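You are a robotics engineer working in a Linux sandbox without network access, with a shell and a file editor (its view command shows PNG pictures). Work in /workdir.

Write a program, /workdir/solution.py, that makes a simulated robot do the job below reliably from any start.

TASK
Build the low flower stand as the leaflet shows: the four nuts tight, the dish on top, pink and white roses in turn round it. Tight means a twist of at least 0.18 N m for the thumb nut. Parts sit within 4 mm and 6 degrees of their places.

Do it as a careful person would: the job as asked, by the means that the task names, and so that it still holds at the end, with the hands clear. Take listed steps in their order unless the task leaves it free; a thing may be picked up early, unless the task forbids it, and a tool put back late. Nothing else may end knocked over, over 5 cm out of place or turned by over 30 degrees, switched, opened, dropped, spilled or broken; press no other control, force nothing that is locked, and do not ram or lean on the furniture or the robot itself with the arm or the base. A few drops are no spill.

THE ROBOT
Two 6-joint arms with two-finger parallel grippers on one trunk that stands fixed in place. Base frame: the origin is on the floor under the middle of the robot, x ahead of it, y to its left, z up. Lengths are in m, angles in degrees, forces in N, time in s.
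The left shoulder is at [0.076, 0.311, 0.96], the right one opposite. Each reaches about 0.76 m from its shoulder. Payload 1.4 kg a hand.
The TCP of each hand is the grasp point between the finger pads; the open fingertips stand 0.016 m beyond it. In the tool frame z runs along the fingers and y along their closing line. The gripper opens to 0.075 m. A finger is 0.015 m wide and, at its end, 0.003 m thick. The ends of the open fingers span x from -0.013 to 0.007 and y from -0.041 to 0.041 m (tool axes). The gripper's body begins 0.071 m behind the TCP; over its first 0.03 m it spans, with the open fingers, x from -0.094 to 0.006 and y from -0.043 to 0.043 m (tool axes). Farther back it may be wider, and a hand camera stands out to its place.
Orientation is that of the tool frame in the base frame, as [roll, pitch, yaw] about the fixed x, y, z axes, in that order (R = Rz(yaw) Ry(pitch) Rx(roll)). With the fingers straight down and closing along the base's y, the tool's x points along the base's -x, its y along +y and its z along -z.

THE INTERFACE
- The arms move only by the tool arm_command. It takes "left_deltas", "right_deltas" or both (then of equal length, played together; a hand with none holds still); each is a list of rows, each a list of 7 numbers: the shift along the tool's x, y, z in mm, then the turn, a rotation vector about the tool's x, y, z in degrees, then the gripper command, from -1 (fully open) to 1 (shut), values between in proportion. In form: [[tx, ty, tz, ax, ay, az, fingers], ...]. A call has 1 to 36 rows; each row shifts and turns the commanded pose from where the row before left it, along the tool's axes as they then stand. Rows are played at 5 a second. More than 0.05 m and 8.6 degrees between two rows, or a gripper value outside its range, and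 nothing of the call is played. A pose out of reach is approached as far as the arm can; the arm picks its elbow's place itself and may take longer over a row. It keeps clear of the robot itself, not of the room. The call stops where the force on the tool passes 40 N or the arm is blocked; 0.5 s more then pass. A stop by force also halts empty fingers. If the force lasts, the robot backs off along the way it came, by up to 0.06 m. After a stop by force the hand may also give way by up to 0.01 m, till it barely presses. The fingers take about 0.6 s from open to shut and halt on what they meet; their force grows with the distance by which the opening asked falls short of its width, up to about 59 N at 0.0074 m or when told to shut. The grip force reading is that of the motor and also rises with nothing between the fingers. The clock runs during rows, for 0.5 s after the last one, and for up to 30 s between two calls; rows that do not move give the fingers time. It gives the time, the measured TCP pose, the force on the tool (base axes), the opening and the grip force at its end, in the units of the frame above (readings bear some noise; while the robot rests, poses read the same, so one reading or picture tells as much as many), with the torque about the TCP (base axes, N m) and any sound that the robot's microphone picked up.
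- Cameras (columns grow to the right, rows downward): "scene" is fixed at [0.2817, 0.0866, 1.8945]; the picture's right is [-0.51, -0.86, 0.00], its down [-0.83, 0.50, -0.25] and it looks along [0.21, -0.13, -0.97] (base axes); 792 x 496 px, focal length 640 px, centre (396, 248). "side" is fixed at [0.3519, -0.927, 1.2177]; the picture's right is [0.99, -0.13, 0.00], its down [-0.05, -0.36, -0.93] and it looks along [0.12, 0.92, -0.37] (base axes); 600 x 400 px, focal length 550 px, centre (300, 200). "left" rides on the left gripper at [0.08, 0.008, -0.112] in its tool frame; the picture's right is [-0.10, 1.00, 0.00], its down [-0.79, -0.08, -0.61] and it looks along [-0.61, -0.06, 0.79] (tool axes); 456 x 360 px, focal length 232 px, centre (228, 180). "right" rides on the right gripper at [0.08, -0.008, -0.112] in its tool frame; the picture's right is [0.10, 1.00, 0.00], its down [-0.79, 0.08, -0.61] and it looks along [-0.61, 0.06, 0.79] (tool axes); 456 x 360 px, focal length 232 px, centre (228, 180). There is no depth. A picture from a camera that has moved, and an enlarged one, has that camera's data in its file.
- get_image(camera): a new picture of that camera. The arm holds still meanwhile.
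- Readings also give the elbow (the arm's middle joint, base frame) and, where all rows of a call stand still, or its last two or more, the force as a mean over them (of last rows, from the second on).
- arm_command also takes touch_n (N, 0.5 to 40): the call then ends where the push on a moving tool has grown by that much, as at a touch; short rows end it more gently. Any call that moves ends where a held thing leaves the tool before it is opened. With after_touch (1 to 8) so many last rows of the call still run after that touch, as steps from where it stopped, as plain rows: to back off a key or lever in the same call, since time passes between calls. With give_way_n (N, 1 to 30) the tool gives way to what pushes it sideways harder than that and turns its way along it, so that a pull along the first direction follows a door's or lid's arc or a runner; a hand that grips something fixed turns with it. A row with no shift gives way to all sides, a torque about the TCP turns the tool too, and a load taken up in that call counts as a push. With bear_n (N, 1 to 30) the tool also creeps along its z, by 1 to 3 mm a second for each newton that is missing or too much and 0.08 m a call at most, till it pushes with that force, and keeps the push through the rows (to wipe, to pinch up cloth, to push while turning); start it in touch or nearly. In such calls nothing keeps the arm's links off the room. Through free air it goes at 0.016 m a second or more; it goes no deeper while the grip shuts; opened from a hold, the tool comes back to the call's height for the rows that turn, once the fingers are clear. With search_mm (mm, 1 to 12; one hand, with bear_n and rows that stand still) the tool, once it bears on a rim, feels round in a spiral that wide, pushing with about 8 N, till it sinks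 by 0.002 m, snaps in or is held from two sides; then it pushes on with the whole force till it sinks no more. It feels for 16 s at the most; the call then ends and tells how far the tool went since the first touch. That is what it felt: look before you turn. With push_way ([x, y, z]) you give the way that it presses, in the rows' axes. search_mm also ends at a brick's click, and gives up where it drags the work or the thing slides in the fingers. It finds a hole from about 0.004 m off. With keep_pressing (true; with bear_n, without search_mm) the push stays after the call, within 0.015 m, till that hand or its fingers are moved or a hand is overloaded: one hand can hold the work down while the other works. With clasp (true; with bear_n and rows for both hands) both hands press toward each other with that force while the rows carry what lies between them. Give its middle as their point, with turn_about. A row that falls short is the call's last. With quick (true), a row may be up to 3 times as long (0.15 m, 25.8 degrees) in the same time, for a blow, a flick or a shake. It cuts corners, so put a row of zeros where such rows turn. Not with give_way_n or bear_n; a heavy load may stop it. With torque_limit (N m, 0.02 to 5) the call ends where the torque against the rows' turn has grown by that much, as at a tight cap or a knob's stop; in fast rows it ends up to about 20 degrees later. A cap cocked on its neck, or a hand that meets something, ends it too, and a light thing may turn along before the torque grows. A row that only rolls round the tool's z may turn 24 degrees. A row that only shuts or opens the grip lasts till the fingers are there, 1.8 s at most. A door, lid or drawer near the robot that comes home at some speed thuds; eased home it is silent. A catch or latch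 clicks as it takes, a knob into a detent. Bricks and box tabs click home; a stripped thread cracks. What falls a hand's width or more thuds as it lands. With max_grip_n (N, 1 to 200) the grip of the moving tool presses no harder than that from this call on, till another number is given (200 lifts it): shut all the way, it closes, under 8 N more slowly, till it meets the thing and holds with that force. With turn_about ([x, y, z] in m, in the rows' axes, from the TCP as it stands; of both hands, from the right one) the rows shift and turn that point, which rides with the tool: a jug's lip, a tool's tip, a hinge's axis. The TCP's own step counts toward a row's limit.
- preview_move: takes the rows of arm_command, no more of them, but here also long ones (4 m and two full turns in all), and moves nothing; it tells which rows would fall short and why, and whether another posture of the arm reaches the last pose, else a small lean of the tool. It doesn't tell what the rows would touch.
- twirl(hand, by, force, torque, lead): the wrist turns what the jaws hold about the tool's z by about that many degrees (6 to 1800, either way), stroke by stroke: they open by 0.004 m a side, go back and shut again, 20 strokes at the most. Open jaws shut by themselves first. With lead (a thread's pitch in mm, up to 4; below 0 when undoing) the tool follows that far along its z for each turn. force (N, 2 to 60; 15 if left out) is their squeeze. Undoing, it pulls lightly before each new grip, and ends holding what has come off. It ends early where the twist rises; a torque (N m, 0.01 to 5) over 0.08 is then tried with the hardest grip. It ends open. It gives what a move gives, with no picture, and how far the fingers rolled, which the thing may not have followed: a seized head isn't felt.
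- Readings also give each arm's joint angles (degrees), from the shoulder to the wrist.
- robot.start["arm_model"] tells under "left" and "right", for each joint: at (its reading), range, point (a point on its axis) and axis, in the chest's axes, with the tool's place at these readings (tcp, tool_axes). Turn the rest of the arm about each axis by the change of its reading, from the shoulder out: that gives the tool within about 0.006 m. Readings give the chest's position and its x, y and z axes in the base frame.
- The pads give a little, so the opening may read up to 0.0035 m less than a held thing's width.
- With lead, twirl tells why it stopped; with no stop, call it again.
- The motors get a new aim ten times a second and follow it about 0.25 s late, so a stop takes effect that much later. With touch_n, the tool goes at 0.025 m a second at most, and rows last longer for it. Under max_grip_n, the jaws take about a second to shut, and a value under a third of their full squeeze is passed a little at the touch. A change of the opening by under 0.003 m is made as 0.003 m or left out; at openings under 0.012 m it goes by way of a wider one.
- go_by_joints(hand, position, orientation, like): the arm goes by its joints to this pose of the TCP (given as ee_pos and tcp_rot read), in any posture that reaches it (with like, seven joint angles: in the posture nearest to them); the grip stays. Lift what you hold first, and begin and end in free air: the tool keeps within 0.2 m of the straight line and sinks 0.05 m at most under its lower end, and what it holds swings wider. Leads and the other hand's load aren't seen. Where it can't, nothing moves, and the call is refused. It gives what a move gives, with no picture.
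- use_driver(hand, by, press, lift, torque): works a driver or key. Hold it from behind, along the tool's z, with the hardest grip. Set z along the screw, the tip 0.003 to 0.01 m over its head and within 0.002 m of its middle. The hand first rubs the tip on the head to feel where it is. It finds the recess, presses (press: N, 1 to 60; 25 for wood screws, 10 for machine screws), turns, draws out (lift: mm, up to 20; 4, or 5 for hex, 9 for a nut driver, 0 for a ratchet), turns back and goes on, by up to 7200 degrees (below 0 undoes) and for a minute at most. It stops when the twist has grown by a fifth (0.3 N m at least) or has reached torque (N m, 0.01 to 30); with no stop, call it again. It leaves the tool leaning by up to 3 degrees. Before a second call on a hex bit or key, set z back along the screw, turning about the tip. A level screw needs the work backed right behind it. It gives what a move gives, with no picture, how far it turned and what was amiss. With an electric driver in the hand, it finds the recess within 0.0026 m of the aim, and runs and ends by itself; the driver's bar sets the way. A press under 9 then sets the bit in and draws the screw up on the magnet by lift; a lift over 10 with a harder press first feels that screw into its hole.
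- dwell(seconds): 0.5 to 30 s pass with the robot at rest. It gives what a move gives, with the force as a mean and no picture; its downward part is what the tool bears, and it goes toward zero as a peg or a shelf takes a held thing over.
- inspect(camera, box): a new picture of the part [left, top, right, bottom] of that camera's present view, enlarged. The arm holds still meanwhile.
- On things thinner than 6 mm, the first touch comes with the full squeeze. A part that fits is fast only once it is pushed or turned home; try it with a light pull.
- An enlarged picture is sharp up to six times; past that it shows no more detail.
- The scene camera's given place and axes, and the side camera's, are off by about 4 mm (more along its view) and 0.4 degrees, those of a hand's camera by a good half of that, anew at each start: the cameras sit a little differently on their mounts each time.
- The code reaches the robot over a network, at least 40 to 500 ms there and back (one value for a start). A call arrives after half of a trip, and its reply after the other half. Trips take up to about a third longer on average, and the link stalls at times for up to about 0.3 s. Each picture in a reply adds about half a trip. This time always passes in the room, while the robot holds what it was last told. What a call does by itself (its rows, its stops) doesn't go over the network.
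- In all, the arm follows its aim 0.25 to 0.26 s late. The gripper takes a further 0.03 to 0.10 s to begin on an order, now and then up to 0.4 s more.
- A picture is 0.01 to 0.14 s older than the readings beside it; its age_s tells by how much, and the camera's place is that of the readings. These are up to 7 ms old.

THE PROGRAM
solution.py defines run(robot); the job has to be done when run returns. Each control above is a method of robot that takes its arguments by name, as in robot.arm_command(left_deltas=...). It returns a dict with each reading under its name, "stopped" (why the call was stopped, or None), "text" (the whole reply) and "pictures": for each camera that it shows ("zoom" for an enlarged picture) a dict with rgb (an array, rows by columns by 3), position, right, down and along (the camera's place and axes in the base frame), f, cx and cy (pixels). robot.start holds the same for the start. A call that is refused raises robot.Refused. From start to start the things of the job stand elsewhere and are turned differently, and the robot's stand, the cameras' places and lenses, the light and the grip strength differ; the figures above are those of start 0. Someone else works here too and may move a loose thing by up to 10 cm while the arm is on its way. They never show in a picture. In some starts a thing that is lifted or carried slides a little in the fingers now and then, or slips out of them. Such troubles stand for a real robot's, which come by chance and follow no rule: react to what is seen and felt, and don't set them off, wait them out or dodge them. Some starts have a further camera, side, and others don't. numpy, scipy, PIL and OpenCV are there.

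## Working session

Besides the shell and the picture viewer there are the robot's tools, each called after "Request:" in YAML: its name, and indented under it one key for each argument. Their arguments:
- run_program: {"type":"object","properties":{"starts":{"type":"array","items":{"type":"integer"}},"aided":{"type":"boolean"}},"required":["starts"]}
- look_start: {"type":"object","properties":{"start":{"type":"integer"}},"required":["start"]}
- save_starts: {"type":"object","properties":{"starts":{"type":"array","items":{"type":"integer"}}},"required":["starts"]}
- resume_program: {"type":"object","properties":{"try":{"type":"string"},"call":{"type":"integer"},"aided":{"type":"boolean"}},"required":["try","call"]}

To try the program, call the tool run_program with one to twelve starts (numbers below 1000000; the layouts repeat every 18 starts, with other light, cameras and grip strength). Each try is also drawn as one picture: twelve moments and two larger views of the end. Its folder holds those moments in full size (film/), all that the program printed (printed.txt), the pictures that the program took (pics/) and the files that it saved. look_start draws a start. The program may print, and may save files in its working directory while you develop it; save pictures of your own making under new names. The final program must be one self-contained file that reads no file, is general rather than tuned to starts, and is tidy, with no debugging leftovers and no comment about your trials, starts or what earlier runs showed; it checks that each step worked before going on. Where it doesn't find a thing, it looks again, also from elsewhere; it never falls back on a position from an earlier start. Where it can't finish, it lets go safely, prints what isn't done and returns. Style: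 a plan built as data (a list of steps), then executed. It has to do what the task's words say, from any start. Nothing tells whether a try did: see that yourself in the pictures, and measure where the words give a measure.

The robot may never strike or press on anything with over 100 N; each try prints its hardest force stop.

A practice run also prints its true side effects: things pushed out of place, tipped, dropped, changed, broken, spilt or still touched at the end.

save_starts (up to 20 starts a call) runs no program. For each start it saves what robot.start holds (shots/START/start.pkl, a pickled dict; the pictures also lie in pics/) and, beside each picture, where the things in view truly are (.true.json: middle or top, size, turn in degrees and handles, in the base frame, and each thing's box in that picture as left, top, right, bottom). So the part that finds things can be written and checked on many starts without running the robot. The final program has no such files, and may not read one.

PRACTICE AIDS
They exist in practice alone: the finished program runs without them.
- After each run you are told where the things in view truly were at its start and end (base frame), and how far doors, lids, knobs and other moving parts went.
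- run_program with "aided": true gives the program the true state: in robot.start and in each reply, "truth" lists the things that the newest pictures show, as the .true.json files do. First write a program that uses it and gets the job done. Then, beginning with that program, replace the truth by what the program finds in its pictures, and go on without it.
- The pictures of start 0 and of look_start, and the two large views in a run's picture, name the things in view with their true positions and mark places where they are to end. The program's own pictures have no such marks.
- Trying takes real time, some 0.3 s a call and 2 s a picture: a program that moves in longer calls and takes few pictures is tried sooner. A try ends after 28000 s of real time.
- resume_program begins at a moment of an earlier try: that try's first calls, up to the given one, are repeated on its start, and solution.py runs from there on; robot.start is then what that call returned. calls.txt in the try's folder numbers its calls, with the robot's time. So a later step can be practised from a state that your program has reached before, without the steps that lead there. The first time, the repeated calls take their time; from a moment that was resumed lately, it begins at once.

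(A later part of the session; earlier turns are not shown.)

Request:
run_program:
  starts: [53,54,55,56,57,58,59,60,61,62,63,64]

```text
start 53: the program ran to its end; ended at 2433 s after 1172 calls; force stops 0; side effects: none; picture: runs/033_start53/film.png
truly, at the start (base frame, m): gilt post middle [0.564, 0.162, 0.84], turned -96.0 degrees; gilt post middle [0.51, 0.168, 0.84], turned -96.0 degrees; gilt post middle [0.457, 0.173, 0.84], turned -96.0 degrees; gilt post middle [0.403, 0.178, 0.84], turned -96.0 degrees; gilt top plate middle [0.677, 0.325, 0.751], turned -101.0 degrees; flower dish middle [0.637, -0.209, 0.792], turned -84.0 degrees; pink silk rose middle [0.493, -0.164, 0.776], turned -94.0 degrees; white silk rose middle [0.433, -0.159, 0.776], turned -94.0 degrees; pink silk rose middle [0.489, -0.224, 0.776], turned -94.0 degrees; white silk rose middle [0.429, -0.219, 0.776], turned -94.0 degrees; pink silk rose middle [0.485, -0.283, 0.776], turned -94.0 degrees; white silk rose middle [0.425, -0.279, 0.776], turned -94.0 degrees; pink silk rose middle [0.48, -0.343, 0.776], turned -94.0 degrees; white silk rose middle [0.42, -0.339, 0.776], turned -94.0 degrees; thumb nut middle [0.371, 0.292, 0.751], turned -88.0 degrees; thumb nut middle [0.447, 0.354, 0.751], turned -76.0 degrees
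truly, at the end (base frame, m): gilt post middle [0.474, 0.066, 0.836], turned -92.0 degrees; gilt post middle [0.474, -0.066, 0.836], turned -93.0 degrees; gilt post middle [0.606, 0.066, 0.836], turned -92.0 degrees; gilt post middle [0.606, -0.066, 0.836], turned -91.0 degrees; gilt top plate middle [0.54, -0.001, 0.925], turned -180.0 degrees; flower dish middle [0.54, -0.001, 0.969], turned -89.0 degrees; pink silk rose middle [0.593, 0.021, 0.979], turned -141.0 degrees; white silk rose middle [0.561, 0.052, 0.979], turned -52.0 degrees; pink silk rose middle [0.563, -0.054, 0.979], turned -155.0 degrees; white silk rose middle [0.595, -0.022, 0.979], turned 16.0 degrees; pink silk rose middle [0.486, -0.025, 0.979], turned -13.0 degrees; white silk rose middle [0.519, -0.056, 0.979], turned -52.0 degrees; pink silk rose middle [0.517, 0.052, 0.979], turned -74.0 degrees; white silk rose middle [0.486, 0.02, 0.979], turned 59.0 degrees; thumb nut middle [0.606, -0.066, 0.928], turned -111.0 degrees; thumb nut middle [0.606, 0.066, 0.928], turned -83.0 degrees

start 54: the program ran to its end; ended at 2338 s after 1155 calls; force stops 0; side effects: none; picture: runs/033_start54/film.png
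truly, at the start (base frame, m): gilt post middle [0.706, 0.147, 0.84], turned -105.0 degrees; gilt post middle [0.654, 0.161, 0.84], turned -105.0 degrees; gilt post middle [0.601, 0.175, 0.84], turned -105.0 degrees; gilt post middle [0.549, 0.188, 0.84], turned -105.0 degrees; gilt top plate middle [0.651, 0.359, 0.751], turned -97.0 degrees; flower dish middle [0.657, -0.215, 0.792], turned -105.0 degrees; pink silk rose middle [0.425, -0.165, 0.776], turned -79.0 degrees; white silk rose middle [0.367, -0.176, 0.776], turned -79.0 degrees; pink silk rose middle [0.437, -0.223, 0.776], turned -79.0 degrees; white silk rose middle [0.378, -0.235, 0.776], turned -79.0 degrees; pink silk rose middle [0.449, -0.282, 0.776], turned -79.0 degrees; white silk rose middle [0.39, -0.294, 0.776], turned -79.0 degrees; pink silk rose middle [0.461, -0.341, 0.776], turned -79.0 degrees; white silk rose middle [0.402, -0.353, 0.776], turned -79.0 degrees; thumb nut middle [0.398, 0.273, 0.751], turned -77.0 degrees; thumb nut middle [0.508, 0.386, 0.751], turned -116.0 degrees
truly, at the end (base frame, m): gilt post middle [0.474, -0.066, 0.836], turned -92.0 degrees; gilt post middle [0.474, 0.066, 0.836], turned -92.0 degrees; gilt post middle [0.605, -0.066, 0.836], turned -93.0 degrees; gilt post middle [0.606, 0.066, 0.836], turned -90.0 degrees; gilt top plate middle [0.539, -0.001, 0.925], turned 180.0 degrees; flower dish middle [0.539, -0.001, 0.969], turned -90.0 degrees; pink silk rose middle [0.592, 0.021, 0.979], turned -149.0 degrees; white silk rose middle [0.561, 0.052, 0.979], turned -31.0 degrees; pink silk rose middle [0.517, 0.053, 0.979], turned -46.0 degrees; white silk rose middle [0.485, 0.022, 0.979], turned 52.0 degrees; pink silk rose middle [0.485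, -0.023, 0.979], turned 29.0 degrees; white silk rose middle [0.516, -0.055, 0.979], turned -30.0 degrees; pink silk rose middle [0.561, -0.054, 0.979], turned 29.0 degrees; white silk rose middle [0.593, -0.022, 0.979], turned 38.0 degrees; thumb nut middle [0.606, 0.066, 0.928], turned -96.0 degrees; thumb nut middle [0.474, -0.066, 0.928], turned -138.0 degrees
Trouble: the nut is not where it was

start 55: the program ran to its end; ended at 2839 s after 1201 calls; force stops 0; side effects: none; picture: runs/033_start55/film.png
truly, at the start (base frame, m): gilt post middle [0.608, 0.16, 0.84], turned -85.0 degrees; gilt post middle [0.555, 0.155, 0.84], turned -85.0 degrees; gilt post middle [0.501, 0.151, 0.84], turned -85.0 degrees; gilt post middle [0.447, 0.146, 0.84], turned -85.0 degrees; gilt top plate middle [0.664, 0.331, 0.751], turned -104.0 degrees; flower dish middle [0.637, -0.203, 0.792], turned -97.0 degrees; pink silk rose middle [0.489, -0.199, 0.776], turned -105.0 degrees; white silk rose middle [0.431, -0.183, 0.776], turned -105.0 degrees; pink silk rose middle [0.473, -0.257, 0.776], turned -105.0 degrees; white silk rose middle [0.415, -0.241, 0.776], turned -105.0 degrees; pink silk rose middle [0.457, -0.314, 0.776], turned -105.0 degrees; white silk rose middle [0.399, -0.298, 0.776], turned -105.0 degrees; pink silk rose middle [0.441, -0.372, 0.776], turned -105.0 degrees; white silk rose middle [0.383, -0.356, 0.776], turned -105.0 degrees; thumb nut middle [0.376, 0.232, 0.751], turned -104.0 degrees; thumb nut middle [0.398, 0.376, 0.751], turned -85.0 degrees
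truly, at the end (base frame, m): gilt post middle [0.474, -0.066, 0.836], turned -93.0 degrees; gilt post middle [0.474, 0.066, 0.836], turned -92.0 degrees; gilt post middle [0.606, -0.066, 0.836], turned -90.0 degrees; gilt post middle [0.606, 0.066, 0.836], turned -91.0 degrees; gilt top plate middle [0.54, 0.0, 0.925], turned -180.0 degrees; flower dish middle [0.54, -0.001, 0.969], turned -91.0 degrees; pink silk rose middle [0.595, 0.021, 0.979], turned -149.0 degrees; white silk rose middle [0.563, 0.053, 0.979], turned -54.0 degrees; pink silk rose middle [0.562, -0.054, 0.979], turned -128.0 degrees; white silk rose middle [0.594, -0.023, 0.979], turned -121.0 degrees; pink silk rose middle [0.487, -0.022, 0.979], turned -143.0 degrees; white silk rose middle [0.518, -0.054, 0.979], turned 157.0 degrees; pink silk rose middle [0.52, 0.054, 0.979], turned -76.0 degrees; white silk rose middle [0.487, 0.022, 0.979], turned 51.0 degrees; thumb nut middle [0.606, 0.066, 0.928], turned -135.0 degrees; thumb nut middle [0.474, 0.066, 0.928], turned -75.0 degrees
Trouble: the nut does not go onto its place

start 56: the program ran to its end; ended at 2663 s after 1386 calls; force stops 0; side effects: none; picture: runs/033_start56/film.png
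truly, at the start (base frame, m): gilt post middle [0.644, 0.158, 0.84], turned -98.0 degrees; gilt post middle [0.591, 0.165, 0.84], turned -98.0 degrees; gilt post middle [0.537, 0.173, 0.84], turned -98.0 degrees; gilt post middle [0.484, 0.18, 0.84], turned -98.0 degrees; gilt top plate middle [0.719, 0.33, 0.751], turned -77.0 degrees; flower dish middle [0.646, -0.225, 0.792], turned -105.0 degrees; pink silk rose middle [0.48, -0.153, 0.776], turned -91.0 degrees; white silk rose middle [0.42, -0.153, 0.776], turned -91.0 degrees; pink silk rose middle [0.479, -0.213, 0.776], turned -91.0 degrees; white silk rose middle [0.419, -0.213, 0.776], turned -91.0 degrees; pink silk rose middle [0.478, -0.273, 0.776], turned -91.0 degrees; white silk rose middle [0.418, -0.273, 0.776], turned -91.0 degrees; pink silk rose middle [0.478, -0.333, 0.776], turned -91.0 degrees; white silk rose middle [0.418, -0.333, 0.776], turned -91.0 degrees; thumb nut middle [0.367, 0.275, 0.751], turned -90.0 degrees; thumb nut middle [0.436, 0.386, 0.751], turned -100.0 degrees
truly, at the end (base frame, m): gilt post middle [0.474, -0.066, 0.836], turned -93.0 degrees; gilt post middle [0.474, 0.066, 0.836], turned -92.0 degrees; gilt post middle [0.605, -0.066, 0.836], turned -90.0 degrees; gilt post middle [0.606, 0.066, 0.836], turned -91.0 degrees; gilt top plate middle [0.539, 0.0, 0.925], turned -90.0 degrees; flower dish middle [0.539, 0.0, 0.969], turned -90.0 degrees; pink silk rose middle [0.592, 0.022, 0.979], turned -149.0 degrees; white silk rose middle [0.561, 0.053, 0.979], turned -39.0 degrees; pink silk rose middle [0.561, -0.053, 0.979], turned -20.0 degrees; white silk rose middle [0.593, -0.021, 0.979], turned 23.0 degrees; pink silk rose middle [0.485, -0.023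, 0.979], turned -15.0 degrees; white silk rose middle [0.516, -0.055, 0.979], turned -44.0 degrees; pink silk rose middle [0.516, 0.054, 0.979], turned -67.0 degrees; white silk rose middle [0.485, 0.022, 0.979], turned 60.0 degrees; thumb nut middle [0.606, 0.066, 0.928], turned -144.0 degrees; thumb nut middle [0.474, 0.066, 0.928], turned -99.0 degrees
Trouble: the nut does not go onto its place
Trouble: the nut does not go onto its place
Trouble: the nut does not go onto its place

start 57: the program ran to its end; ended at 2882 s after 1282 calls; force stops 0; side effects: none; picture: runs/033_start57/film.png
truly, at the start (base frame, m): gilt post middle [0.71, 0.162, 0.84], turned -92.0 degrees; gilt post middle [0.656, 0.164, 0.84], turned -92.0 degrees; gilt post middle [0.602, 0.166, 0.84], turned -92.0 degrees; gilt post middle [0.548, 0.167, 0.84], turned -92.0 degrees; gilt top plate middle [0.642, 0.316, 0.751], turned -74.0 degrees; flower dish middle [0.631, -0.189, 0.792], turned -90.0 degrees; pink silk rose middle [0.508, -0.219, 0.776], turned -107.0 degrees; white silk rose middle [0.451, -0.201, 0.776], turned -107.0 degrees; pink silk rose middle [0.49, -0.276, 0.776], turned -107.0 degrees; white silk rose middle [0.433, -0.258, 0.776], turned -107.0 degrees; pink silk rose middle [0.472, -0.333, 0.776], turned -107.0 degrees; white silk rose middle [0.415, -0.315, 0.776], turned -107.0 degrees; pink silk rose middle [0.454, -0.39, 0.776], turned -107.0 degrees; white silk rose middle [0.397, -0.372, 0.776], turned -107.0 degrees; thumb nut middle [0.405, 0.194, 0.751], turned -52.0 degrees; thumb nut middle [0.353, 0.275, 0.751], turned -93.0 degrees
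truly, at the end (base frame, m): gilt post middle [0.474, -0.066, 0.836], turned -93.0 degrees; gilt post middle [0.474, 0.066, 0.836], turned -90.0 degrees; gilt post middle [0.606, -0.066, 0.836], turned -90.0 degrees; gilt post middle [0.606, 0.066, 0.836], turned -92.0 degrees; gilt top plate middle [0.54, 0.0, 0.925], turned -89.0 degrees; flower dish middle [0.54, 0.0, 0.969], turned -44.0 degrees; pink silk rose middle [0.592, 0.022, 0.979], turned -150.0 degrees; white silk rose middle [0.561, 0.053, 0.979], turned -75.0 degrees; pink silk rose middle [0.562, -0.053, 0.979], turned -126.0 degrees; white silk rose middle [0.593, -0.022, 0.979], turned 9.0 degrees; pink silk rose middle [0.486, -0.024, 0.979], turned -150.0 degrees; white silk rose middle [0.518, -0.054, 0.979], turned -54.0 degrees; pink silk rose middle [0.517, 0.053, 0.979], turned -77.0 degrees; white silk rose middle [0.486, 0.022, 0.979], turned 51.0 degrees; thumb nut middle [0.605, -0.066, 0.928], turned -15.0 degrees; thumb nut middle [0.606, 0.066, 0.928], turned -134.0 degrees
Trouble: the nut has slipped out of the fingers
Trouble: the nut has slipped out of the fingers
Trouble: the nut has slipped out of the fingers

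start 58: the program ran to its end; ended at 2921 s after 1302 calls; force stops 0; side effects: none; picture: runs/033_start58/film.png
truly, at the start (base frame, m): gilt post middle [0.639, 0.169, 0.84], turned -80.0 degrees; gilt post middle [0.586, 0.16, 0.84], turned -80.0 degrees; gilt post middle [0.533, 0.15, 0.84], turned -80.0 degrees; gilt post middle [0.48, 0.141, 0.84], turned -80.0 degrees; gilt top plate middle [0.669, 0.364, 0.751], turned -94.0 degrees; flower dish middle [0.642, -0.183, 0.792], turned -94.0 degrees; pink silk rose middle [0.491, -0.137, 0.776], turned -99.0 degrees; white silk rose middle [0.432, -0.127, 0.776], turned -99.0 degrees; pink silk rose middle [0.481, -0.196, 0.776], turned -99.0 degrees; white silk rose middle [0.422, -0.186, 0.776], turned -99.0 degrees; pink silk rose middle [0.471, -0.255, 0.776], turned -99.0 degrees; white silk rose middle [0.412, -0.245, 0.776], turned -99.0 degrees; pink silk rose middle [0.462, -0.314, 0.776], turned -99.0 degrees; white silk rose middle [0.402, -0.305, 0.776], turned -99.0 degrees; thumb nut middle [0.447, 0.241, 0.751], turned -101.0 degrees; thumb nut middle [0.402, 0.308, 0.751], turned -81.0 degrees
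truly, at the end (base frame, m): gilt post middle [0.474, 0.066, 0.836], turned -92.0 degrees; gilt post middle [0.474, -0.066, 0.836], turned -92.0 degrees; gilt post middle [0.606, 0.066, 0.836], turned -92.0 degrees; gilt post middle [0.606, -0.066, 0.836], turned -90.0 degrees; gilt top plate middle [0.54, 0.0, 0.925], turned -90.0 degrees; flower dish middle [0.539, 0.0, 0.969], turned 1.0 degrees; pink silk rose middle [0.563, -0.053, 0.979], turned -141.0 degrees; white silk rose middle [0.561, 0.053, 0.979], turned -120.0 degrees; pink silk rose middle [0.593, 0.023, 0.979], turned -149.0 degrees; white silk rose middle [0.593, -0.022, 0.979], turned 16.0 degrees; pink silk rose middle [0.486, -0.024, 0.979], turned -142.0 degrees; white silk rose middle [0.518, -0.055, 0.979], turned 160.0 degrees; pink silk rose middle [0.517, 0.053, 0.979], turned -75.0 degrees; white silk rose middle [0.485, 0.022, 0.979], turned 44.0 degrees; thumb nut middle [0.605, -0.066, 0.928], turned -102.0 degrees; thumb nut middle [0.606, 0.066, 0.928], turned -103.0 degrees
Trouble: the dish is not seen in the fingers
Trouble: the dish is not seen in the fingers
Trouble: the dish is not seen in the fingers
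Trouble: the rose is not where it was

start 59: the program ran to its end; ended at 547 s after 329 calls; force stops 0; side effects: none; picture: runs/033_start59/film.png
truly, at the start (base frame, m): gilt post middle [0.689, 0.189, 0.84], turned -90.0 degrees; gilt post middle [0.635, 0.188, 0.84], turned -90.0 degrees; gilt post middle [0.581, 0.188, 0.84], turned -90.0 degrees; gilt post middle [0.527, 0.187, 0.84], turned -90.0 degrees; gilt top plate middle [0.694, 0.347, 0.751], turned -77.0 degrees; flower dish middle [0.711, -0.245, 0.792], turned -102.0 degrees; pink silk rose middle [0.518, -0.159, 0.776], turned -108.0 degrees; white silk rose middle [0.461, -0.141, 0.776], turned -108.0 degrees; pink silk rose middle [0.5, -0.216, 0.776], turned -108.0 degrees; white silk rose middle [0.443, -0.198, 0.776], turned -108.0 degrees; pink silk rose middle [0.482, -0.273, 0.776], turned -108.0 degrees; white silk rose middle [0.425, -0.255, 0.776], turned -108.0 degrees; pink silk rose middle [0.464, -0.33, 0.776], turned -108.0 degrees; white silk rose middle [0.406, -0.312, 0.776], turned -108.0 degrees; thumb nut middle [0.404, 0.195, 0.751], turned -113.0 degrees; thumb nut middle [0.478, 0.38, 0.751], turned -85.0 degrees
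truly, at the end (base frame, m): gilt post middle [0.688, 0.237, 0.84], turned -129.0 degrees; gilt post middle [0.646, 0.271, 0.84], turned -129.0 degrees; gilt post middle [0.567, 0.271, 0.836], turned -51.0 degrees; gilt post middle [0.651, 0.169, 0.836], turned -51.0 degrees; gilt top plate middle [0.715, 0.399, 0.751], turned -87.0 degrees; flower dish middle [0.711, -0.245, 0.792], turned -102.0 degrees; pink silk rose middle [0.518, -0.159, 0.776], turned -108.0 degrees; white silk rose middle [0.461, -0.141, 0.776], turned -108.0 degrees; pink silk rose middle [0.5, -0.216, 0.776], turned -108.0 degrees; white silk rose middle [0.443, -0.198, 0.776], turned -108.0 degrees; pink silk rose middle [0.482, -0.273, 0.776], turned -108.0 degrees; white silk rose middle [0.425, -0.255, 0.776], turned -108.0 degrees; pink silk rose middle [0.464, -0.33, 0.776], turned -108.0 degrees; white silk rose middle [0.406, -0.312, 0.776], turned -108.0 degrees; thumb nut middle [0.404, 0.195, 0.751], turned -113.0 degrees; thumb nut middle [0.478, 0.38, 0.751], turned -85.0 degrees
Trouble: the post does not come to rest over its place
Trouble: the left arm finds no clear way
Trouble: the left arm finds no clear way
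Trouble: the post has slipped out of the fingers
Trouble: no arm can bring a post to its place
Trouble: no arm can bring a post to its place
Trouble: no arm can bring a post to its place
Trouble: no arm can bring a post to its place
FAILED post 2

start 60: the program ran to its end; ended at 2139 s after 1019 calls; force stops 0; side effects: none; picture: runs/033_start60/film.png
truly, at the start (base frame, m): gilt post middle [0.545, 0.179, 0.84], turned -82.0 degrees; gilt post middle [0.491, 0.172, 0.84], turned -82.0 degrees; gilt post middle [0.438, 0.164, 0.84], turned -82.0 degrees; gilt post middle [0.384, 0.157, 0.84], turned -82.0 degrees; gilt top plate middle [0.709, 0.259, 0.751], turned -86.0 degrees; flower dish middle [0.662, -0.231, 0.792], turned -94.0 degrees; pink silk rose middle [0.443, -0.151, 0.776], turned -74.0 degrees; white silk rose middle [0.385, -0.168, 0.776], turned -74.0 degrees; pink silk rose middle [0.459, -0.209, 0.776], turned -74.0 degrees; white silk rose middle [0.401, -0.225, 0.776], turned -74.0 degrees; pink silk rose middle [0.475, -0.267, 0.776], turned -74.0 degrees; white silk rose middle [0.418, -0.283, 0.776], turned -74.0 degrees; pink silk rose middle [0.492, -0.324, 0.776], turned -74.0 degrees; white silk rose middle [0.434, -0.341, 0.776], turned -74.0 degrees; thumb nut middle [0.426, 0.308, 0.751], turned -68.0 degrees; thumb nut middle [0.532, 0.375, 0.751], turned -59.0 degrees
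truly, at the end (base frame, m): gilt post middle [0.474, -0.066, 0.836], turned -93.0 degrees; gilt post middle [0.475, 0.066, 0.836], turned -91.0 degrees; gilt post middle [0.605, -0.065, 0.836], turned -90.0 degrees; gilt post middle [0.606, 0.066, 0.836], turned -2.0 degrees; gilt top plate middle [0.54, 0.0, 0.925], turned -90.0 degrees; flower dish middle [0.683, -0.396, 0.787], turned 134.0 degrees; pink silk rose middle [0.443, -0.151, 0.776], turned -74.0 degrees; white silk rose middle [0.385, -0.168, 0.776], turned -74.0 degrees; pink silk rose middle [0.459, -0.209, 0.776], turned -74.0 degrees; white silk rose middle [0.401, -0.225, 0.776], turned -74.0 degrees; pink silk rose middle [0.475, -0.267, 0.776], turned -74.0 degrees; white silk rose middle [0.418, -0.283, 0.776], turned -74.0 degrees; pink silk rose middle [0.492, -0.324, 0.776], turned -74.0 degrees; white silk rose middle [0.434, -0.341, 0.776], turned -74.0 degrees; thumb nut middle [0.475, 0.066, 0.928], turned -37.0 degrees; thumb nut middle [0.474, -0.066, 0.928], turned -78.0 degrees
Trouble: the nut is not where it was
Trouble: the dish has slipped out of the fingers
Trouble: a dish is nowhere to be seen
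Trouble: a dish is nowhere to be seen
Trouble: a dish is nowhere to be seen
Trouble: a dish is nowhere to be seen
Trouble: a dish is nowhere to be seen
Trouble: a dish is nowhere to be seen
Trouble: a dish is nowhere to be seen
FAILED the dish

start 61: the program ran to its end; ended at 2329 s after 1073 calls; force stops 0; side effects: none; picture: runs/033_start61/film.png
truly, at the start (base frame, m): gilt post middle [0.68, 0.14, 0.84], turned -101.0 degrees; gilt post middle [0.627, 0.15, 0.84], turned -101.0 degrees; gilt post middle [0.574, 0.16, 0.84], turned -101.0 degrees; gilt post middle [0.521, 0.17, 0.84], turned -101.0 degrees; gilt top plate middle [0.642, 0.337, 0.751], turned -102.0 degrees; flower dish middle [0.647, -0.213, 0.792], turned -88.0 degrees; pink silk rose middle [0.513, -0.196, 0.776], turned -101.0 degrees; white silk rose middle [0.454, -0.185, 0.776], turned -101.0 degrees; pink silk rose middle [0.501, -0.255, 0.776], turned -101.0 degrees; white silk rose middle [0.442, -0.244, 0.776], turned -101.0 degrees; pink silk rose middle [0.489, -0.314, 0.776], turned -101.0 degrees; white silk rose middle [0.43, -0.302, 0.776], turned -101.0 degrees; pink silk rose middle [0.477, -0.373, 0.776], turned -101.0 degrees; white silk rose middle [0.419, -0.361, 0.776], turned -101.0 degrees; thumb nut middle [0.396, 0.231, 0.751], turned -111.0 degrees; thumb nut middle [0.417, 0.356, 0.751], turned -59.0 degrees
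truly, at the end (base frame, m): gilt post middle [0.474, -0.066, 0.836], turned -93.0 degrees; gilt post middle [0.474, 0.066, 0.836], turned -91.0 degrees; gilt post middle [0.605, -0.066, 0.836], turned -90.0 degrees; gilt post middle [0.606, 0.066, 0.836], turned -92.0 degrees; gilt top plate middle [0.54, 0.0, 0.925], turned -180.0 degrees; flower dish middle [0.539, 0.0, 0.969], turned -91.0 degrees; pink silk rose middle [0.592, 0.021, 0.979], turned -151.0 degrees; white silk rose middle [0.562, 0.052, 0.979], turned -76.0 degrees; pink silk rose middle [0.561, -0.054, 0.979], turned -157.0 degrees; white silk rose middle [0.593, -0.024, 0.979], turned -120.0 degrees; pink silk rose middle [0.485, -0.022, 0.979], turned -143.0 degrees; white silk rose middle [0.516, -0.053, 0.979], turned -45.0 degrees; pink silk rose middle [0.518, 0.054, 0.979], turned -77.0 degrees; white silk rose middle [0.486, 0.023, 0.979], turned 49.0 degrees; thumb nut middle [0.606, 0.066, 0.928], turned -128.0 degrees; thumb nut middle [0.474, 0.066, 0.928], turned -51.0 degrees

start 62: the program ran to its end; ended at 2916 s after 1292 calls; force stops 0; side effects: none; picture: runs/033_start62/film.png
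truly, at the start (base frame, m): gilt post middle [0.62, 0.134, 0.84], turned -98.0 degrees; gilt post middle [0.567, 0.141, 0.84], turned -98.0 degrees; gilt post middle [0.513, 0.148, 0.84], turned -98.0 degrees; gilt post middle [0.46, 0.156, 0.84], turned -98.0 degrees; gilt top plate middle [0.649, 0.316, 0.751], turned -89.0 degrees; flower dish middle [0.635, -0.187, 0.792], turned -93.0 degrees; pink silk rose middle [0.508, -0.174, 0.776], turned -106.0 degrees; white silk rose middle [0.45, -0.157, 0.776], turned -106.0 degrees; pink silk rose middle [0.491, -0.232, 0.776], turned -106.0 degrees; white silk rose middle [0.434, -0.215, 0.776], turned -106.0 degrees; pink silk rose middle [0.474, -0.289, 0.776], turned -106.0 degrees; white silk rose middle [0.417, -0.273, 0.776], turned -106.0 degrees; pink silk rose middle [0.458, -0.347, 0.776], turned -106.0 degrees; white silk rose middle [0.4, -0.33, 0.776], turned -106.0 degrees; thumb nut middle [0.366, 0.313, 0.751], turned -83.0 degrees; thumb nut middle [0.446, 0.32, 0.751], turned -118.0 degrees
truly, at the end (base frame, m): gilt post middle [0.474, -0.066, 0.836], turned -92.0 degrees; gilt post middle [0.474, 0.066, 0.836], turned -93.0 degrees; gilt post middle [0.606, -0.066, 0.836], turned -91.0 degrees; gilt post middle [0.606, 0.066, 0.836], turned -91.0 degrees; gilt top plate middle [0.539, 0.0, 0.925], turned -90.0 degrees; flower dish middle [0.539, -0.001, 0.969], turned -89.0 degrees; pink silk rose middle [0.592, 0.023, 0.979], turned -147.0 degrees; white silk rose middle [0.56, 0.053, 0.979], turned -90.0 degrees; pink silk rose middle [0.562, -0.054, 0.979], turned -157.0 degrees; white silk rose middle [0.593, -0.022, 0.979], turned -120.0 degrees; pink silk rose middle [0.486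, -0.024, 0.979], turned -150.0 degrees; white silk rose middle [0.518, -0.054, 0.979], turned 165.0 degrees; pink silk rose middle [0.516, 0.052, 0.979], turned -88.0 degrees; white silk rose middle [0.485, 0.021, 0.979], turned -114.0 degrees; thumb nut middle [0.606, 0.066, 0.928], turned -127.0 degrees; thumb nut middle [0.474, 0.066, 0.928], turned -112.0 degrees
Trouble: the post is not seen in the fingers
Trouble: the post is not seen in the fingers
Trouble: the post is not seen in the fingers
Trouble: no arm can bring a post to its place
Trouble: the rose does not go onto its place

start 63: the program ran to its end; ended at 2764 s after 1131 calls; force stops 0; side effects: none; picture: runs/033_start63/film.png
truly, at the start (base frame, m): gilt post middle [0.615, 0.141, 0.84], turned -88.0 degrees; gilt post middle [0.561, 0.139, 0.84], turned -88.0 degrees; gilt post middle [0.507, 0.136, 0.84], turned -88.0 degrees; gilt post middle [0.453, 0.134, 0.84], turned -88.0 degrees; gilt top plate middle [0.669, 0.277, 0.751], turned -93.0 degrees; flower dish middle [0.638, -0.238, 0.792], turned -74.0 degrees; pink silk rose middle [0.443, -0.156, 0.776], turned -84.0 degrees; white silk rose middle [0.383, -0.163, 0.776], turned -84.0 degrees; pink silk rose middle [0.449, -0.216, 0.776], turned -84.0 degrees; white silk rose middle [0.39, -0.222, 0.776], turned -84.0 degrees; pink silk rose middle [0.456, -0.275, 0.776], turned -84.0 degrees; white silk rose middle [0.396, -0.282, 0.776], turned -84.0 degrees; pink silk rose middle [0.462, -0.335, 0.776], turned -84.0 degrees; white silk rose middle [0.403, -0.342, 0.776], turned -84.0 degrees; thumb nut middle [0.413, 0.228, 0.751], turned -111.0 degrees; thumb nut middle [0.374, 0.376, 0.751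], turned -106.0 degrees
truly, at the end (base frame, m): gilt post middle [0.474, 0.066, 0.836], turned -93.0 degrees; gilt post middle [0.474, -0.066, 0.836], turned -92.0 degrees; gilt post middle [0.606, 0.066, 0.836], turned -92.0 degrees; gilt post middle [0.606, -0.066, 0.836], turned -92.0 degrees; gilt top plate middle [0.539, 0.0, 0.925], turned -90.0 degrees; flower dish middle [0.538, 0.0, 0.969], turned -91.0 degrees; pink silk rose middle [0.593, 0.021, 0.979], turned -151.0 degrees; white silk rose middle [0.562, 0.053, 0.979], turned -33.0 degrees; pink silk rose middle [0.485, -0.021, 0.979], turned -8.0 degrees; white silk rose middle [0.516, -0.053, 0.979], turned -38.0 degrees; pink silk rose middle [0.518, 0.055, 0.979], turned -77.0 degrees; white silk rose middle [0.485, 0.023, 0.979], turned 57.0 degrees; pink silk rose middle [0.56, -0.054, 0.979], turned 38.0 degrees; white silk rose middle [0.591, -0.023, 0.979], turned 52.0 degrees; thumb nut middle [0.606, -0.066, 0.928], turned -97.0 degrees; thumb nut middle [0.474, -0.066, 0.928], turned -158.0 degrees
Trouble: the nut does not go onto its place

start 64: the program ran to its end; ended at 2522 s after 1194 calls; force stops 0; side effects: none; picture: runs/033_start64/film.png
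truly, at the start (base frame, m): gilt post middle [0.599, 0.153, 0.84], turned -91.0 degrees; gilt post middle [0.545, 0.155, 0.84], turned -91.0 degrees; gilt post middle [0.491, 0.156, 0.84], turned -91.0 degrees; gilt post middle [0.437, 0.157, 0.84], turned -91.0 degrees; gilt top plate middle [0.693, 0.354, 0.751], turned -90.0 degrees; flower dish middle [0.636, -0.25, 0.792], turned -92.0 degrees; pink silk rose middle [0.512, -0.15, 0.776], turned -89.0 degrees; white silk rose middle [0.452, -0.151, 0.776], turned -89.0 degrees; pink silk rose middle [0.513, -0.21, 0.776], turned -89.0 degrees; white silk rose middle [0.453, -0.211, 0.776], turned -89.0 degrees; pink silk rose middle [0.514, -0.27, 0.776], turned -89.0 degrees; white silk rose middle [0.454, -0.271, 0.776], turned -89.0 degrees; pink silk rose middle [0.515, -0.33, 0.776], turned -89.0 degrees; white silk rose middle [0.455, -0.331, 0.776], turned -89.0 degrees; thumb nut middle [0.55, 0.225, 0.751], turned -90.0 degrees; thumb nut middle [0.508, 0.398, 0.751], turned -126.0 degrees
truly, at the end (base frame, m): gilt post middle [0.474, 0.066, 0.836], turned -93.0 degrees; gilt post middle [0.474, -0.066, 0.836], turned -93.0 degrees; gilt post middle [0.606, 0.066, 0.836], turned -92.0 degrees; gilt post middle [0.606, -0.066, 0.836], turned -92.0 degrees; gilt top plate middle [0.539, 0.0, 0.925], turned -90.0 degrees; flower dish middle [0.539, 0.0, 0.969], turned -134.0 degrees; pink silk rose middle [0.592, 0.023, 0.979], turned -150.0 degrees; white silk rose middle [0.561, 0.053, 0.979], turned -79.0 degrees; pink silk rose middle [0.562, -0.053, 0.979], turned -21.0 degrees; white silk rose middle [0.593, -0.021, 0.979], turned 9.0 degrees; pink silk rose middle [0.516, 0.053, 0.979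], turned -61.0 degrees; white silk rose middle [0.485, 0.021, 0.979], turned 52.0 degrees; pink silk rose middle [0.485, -0.023, 0.979], turned -15.0 degrees; white silk rose middle [0.517, -0.054, 0.979], turned -29.0 degrees; thumb nut middle [0.474, 0.066, 0.928], turned 5.0 degrees; thumb nut middle [0.474, -0.066, 0.928], turned -142.0 degrees
Trouble: the dish is not seen in the fingers
Trouble: the dish is not seen in the fingers
Trouble: the dish is not seen in the fingers
```

```bash
cd /workdir; ls; wc -l dev/*.py; ls runs | tail -15
```

```text
dev
mk.sh
mont.py
pics
runs
shots
solution.py
start0
   215 dev/arm.py
    79 dev/chain.py
    94 dev/dbg.py
    58 dev/dims.py
    13 dev/e1.py
     3 dev/e10.py
    20 dev/e11.py
    37 dev/e12.py
     8 dev/e13.py
    40 dev/e2.py
    31 dev/e3.py
    33 dev/e4.py
     9 dev/e5.py
    44 dev/e6.py
    29 dev/e7.py
    32 dev/e8.py
     6 dev/e9.py
    75 dev/find.py
    91 dev/geo.py
    73 dev/off.py
   101 dev/parts.py
   505 dev/room.py
   350 dev/vis.py
   645 dev/work.py
   233 dev/work_old.py
  2824 total
030_start52
031_start43
032_start43
033_start53
033_start54
033_start55
033_start56
033_start57
033_start58
033_start59
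033_start60
033_start61
033_start62
033_start63
033_start64
```

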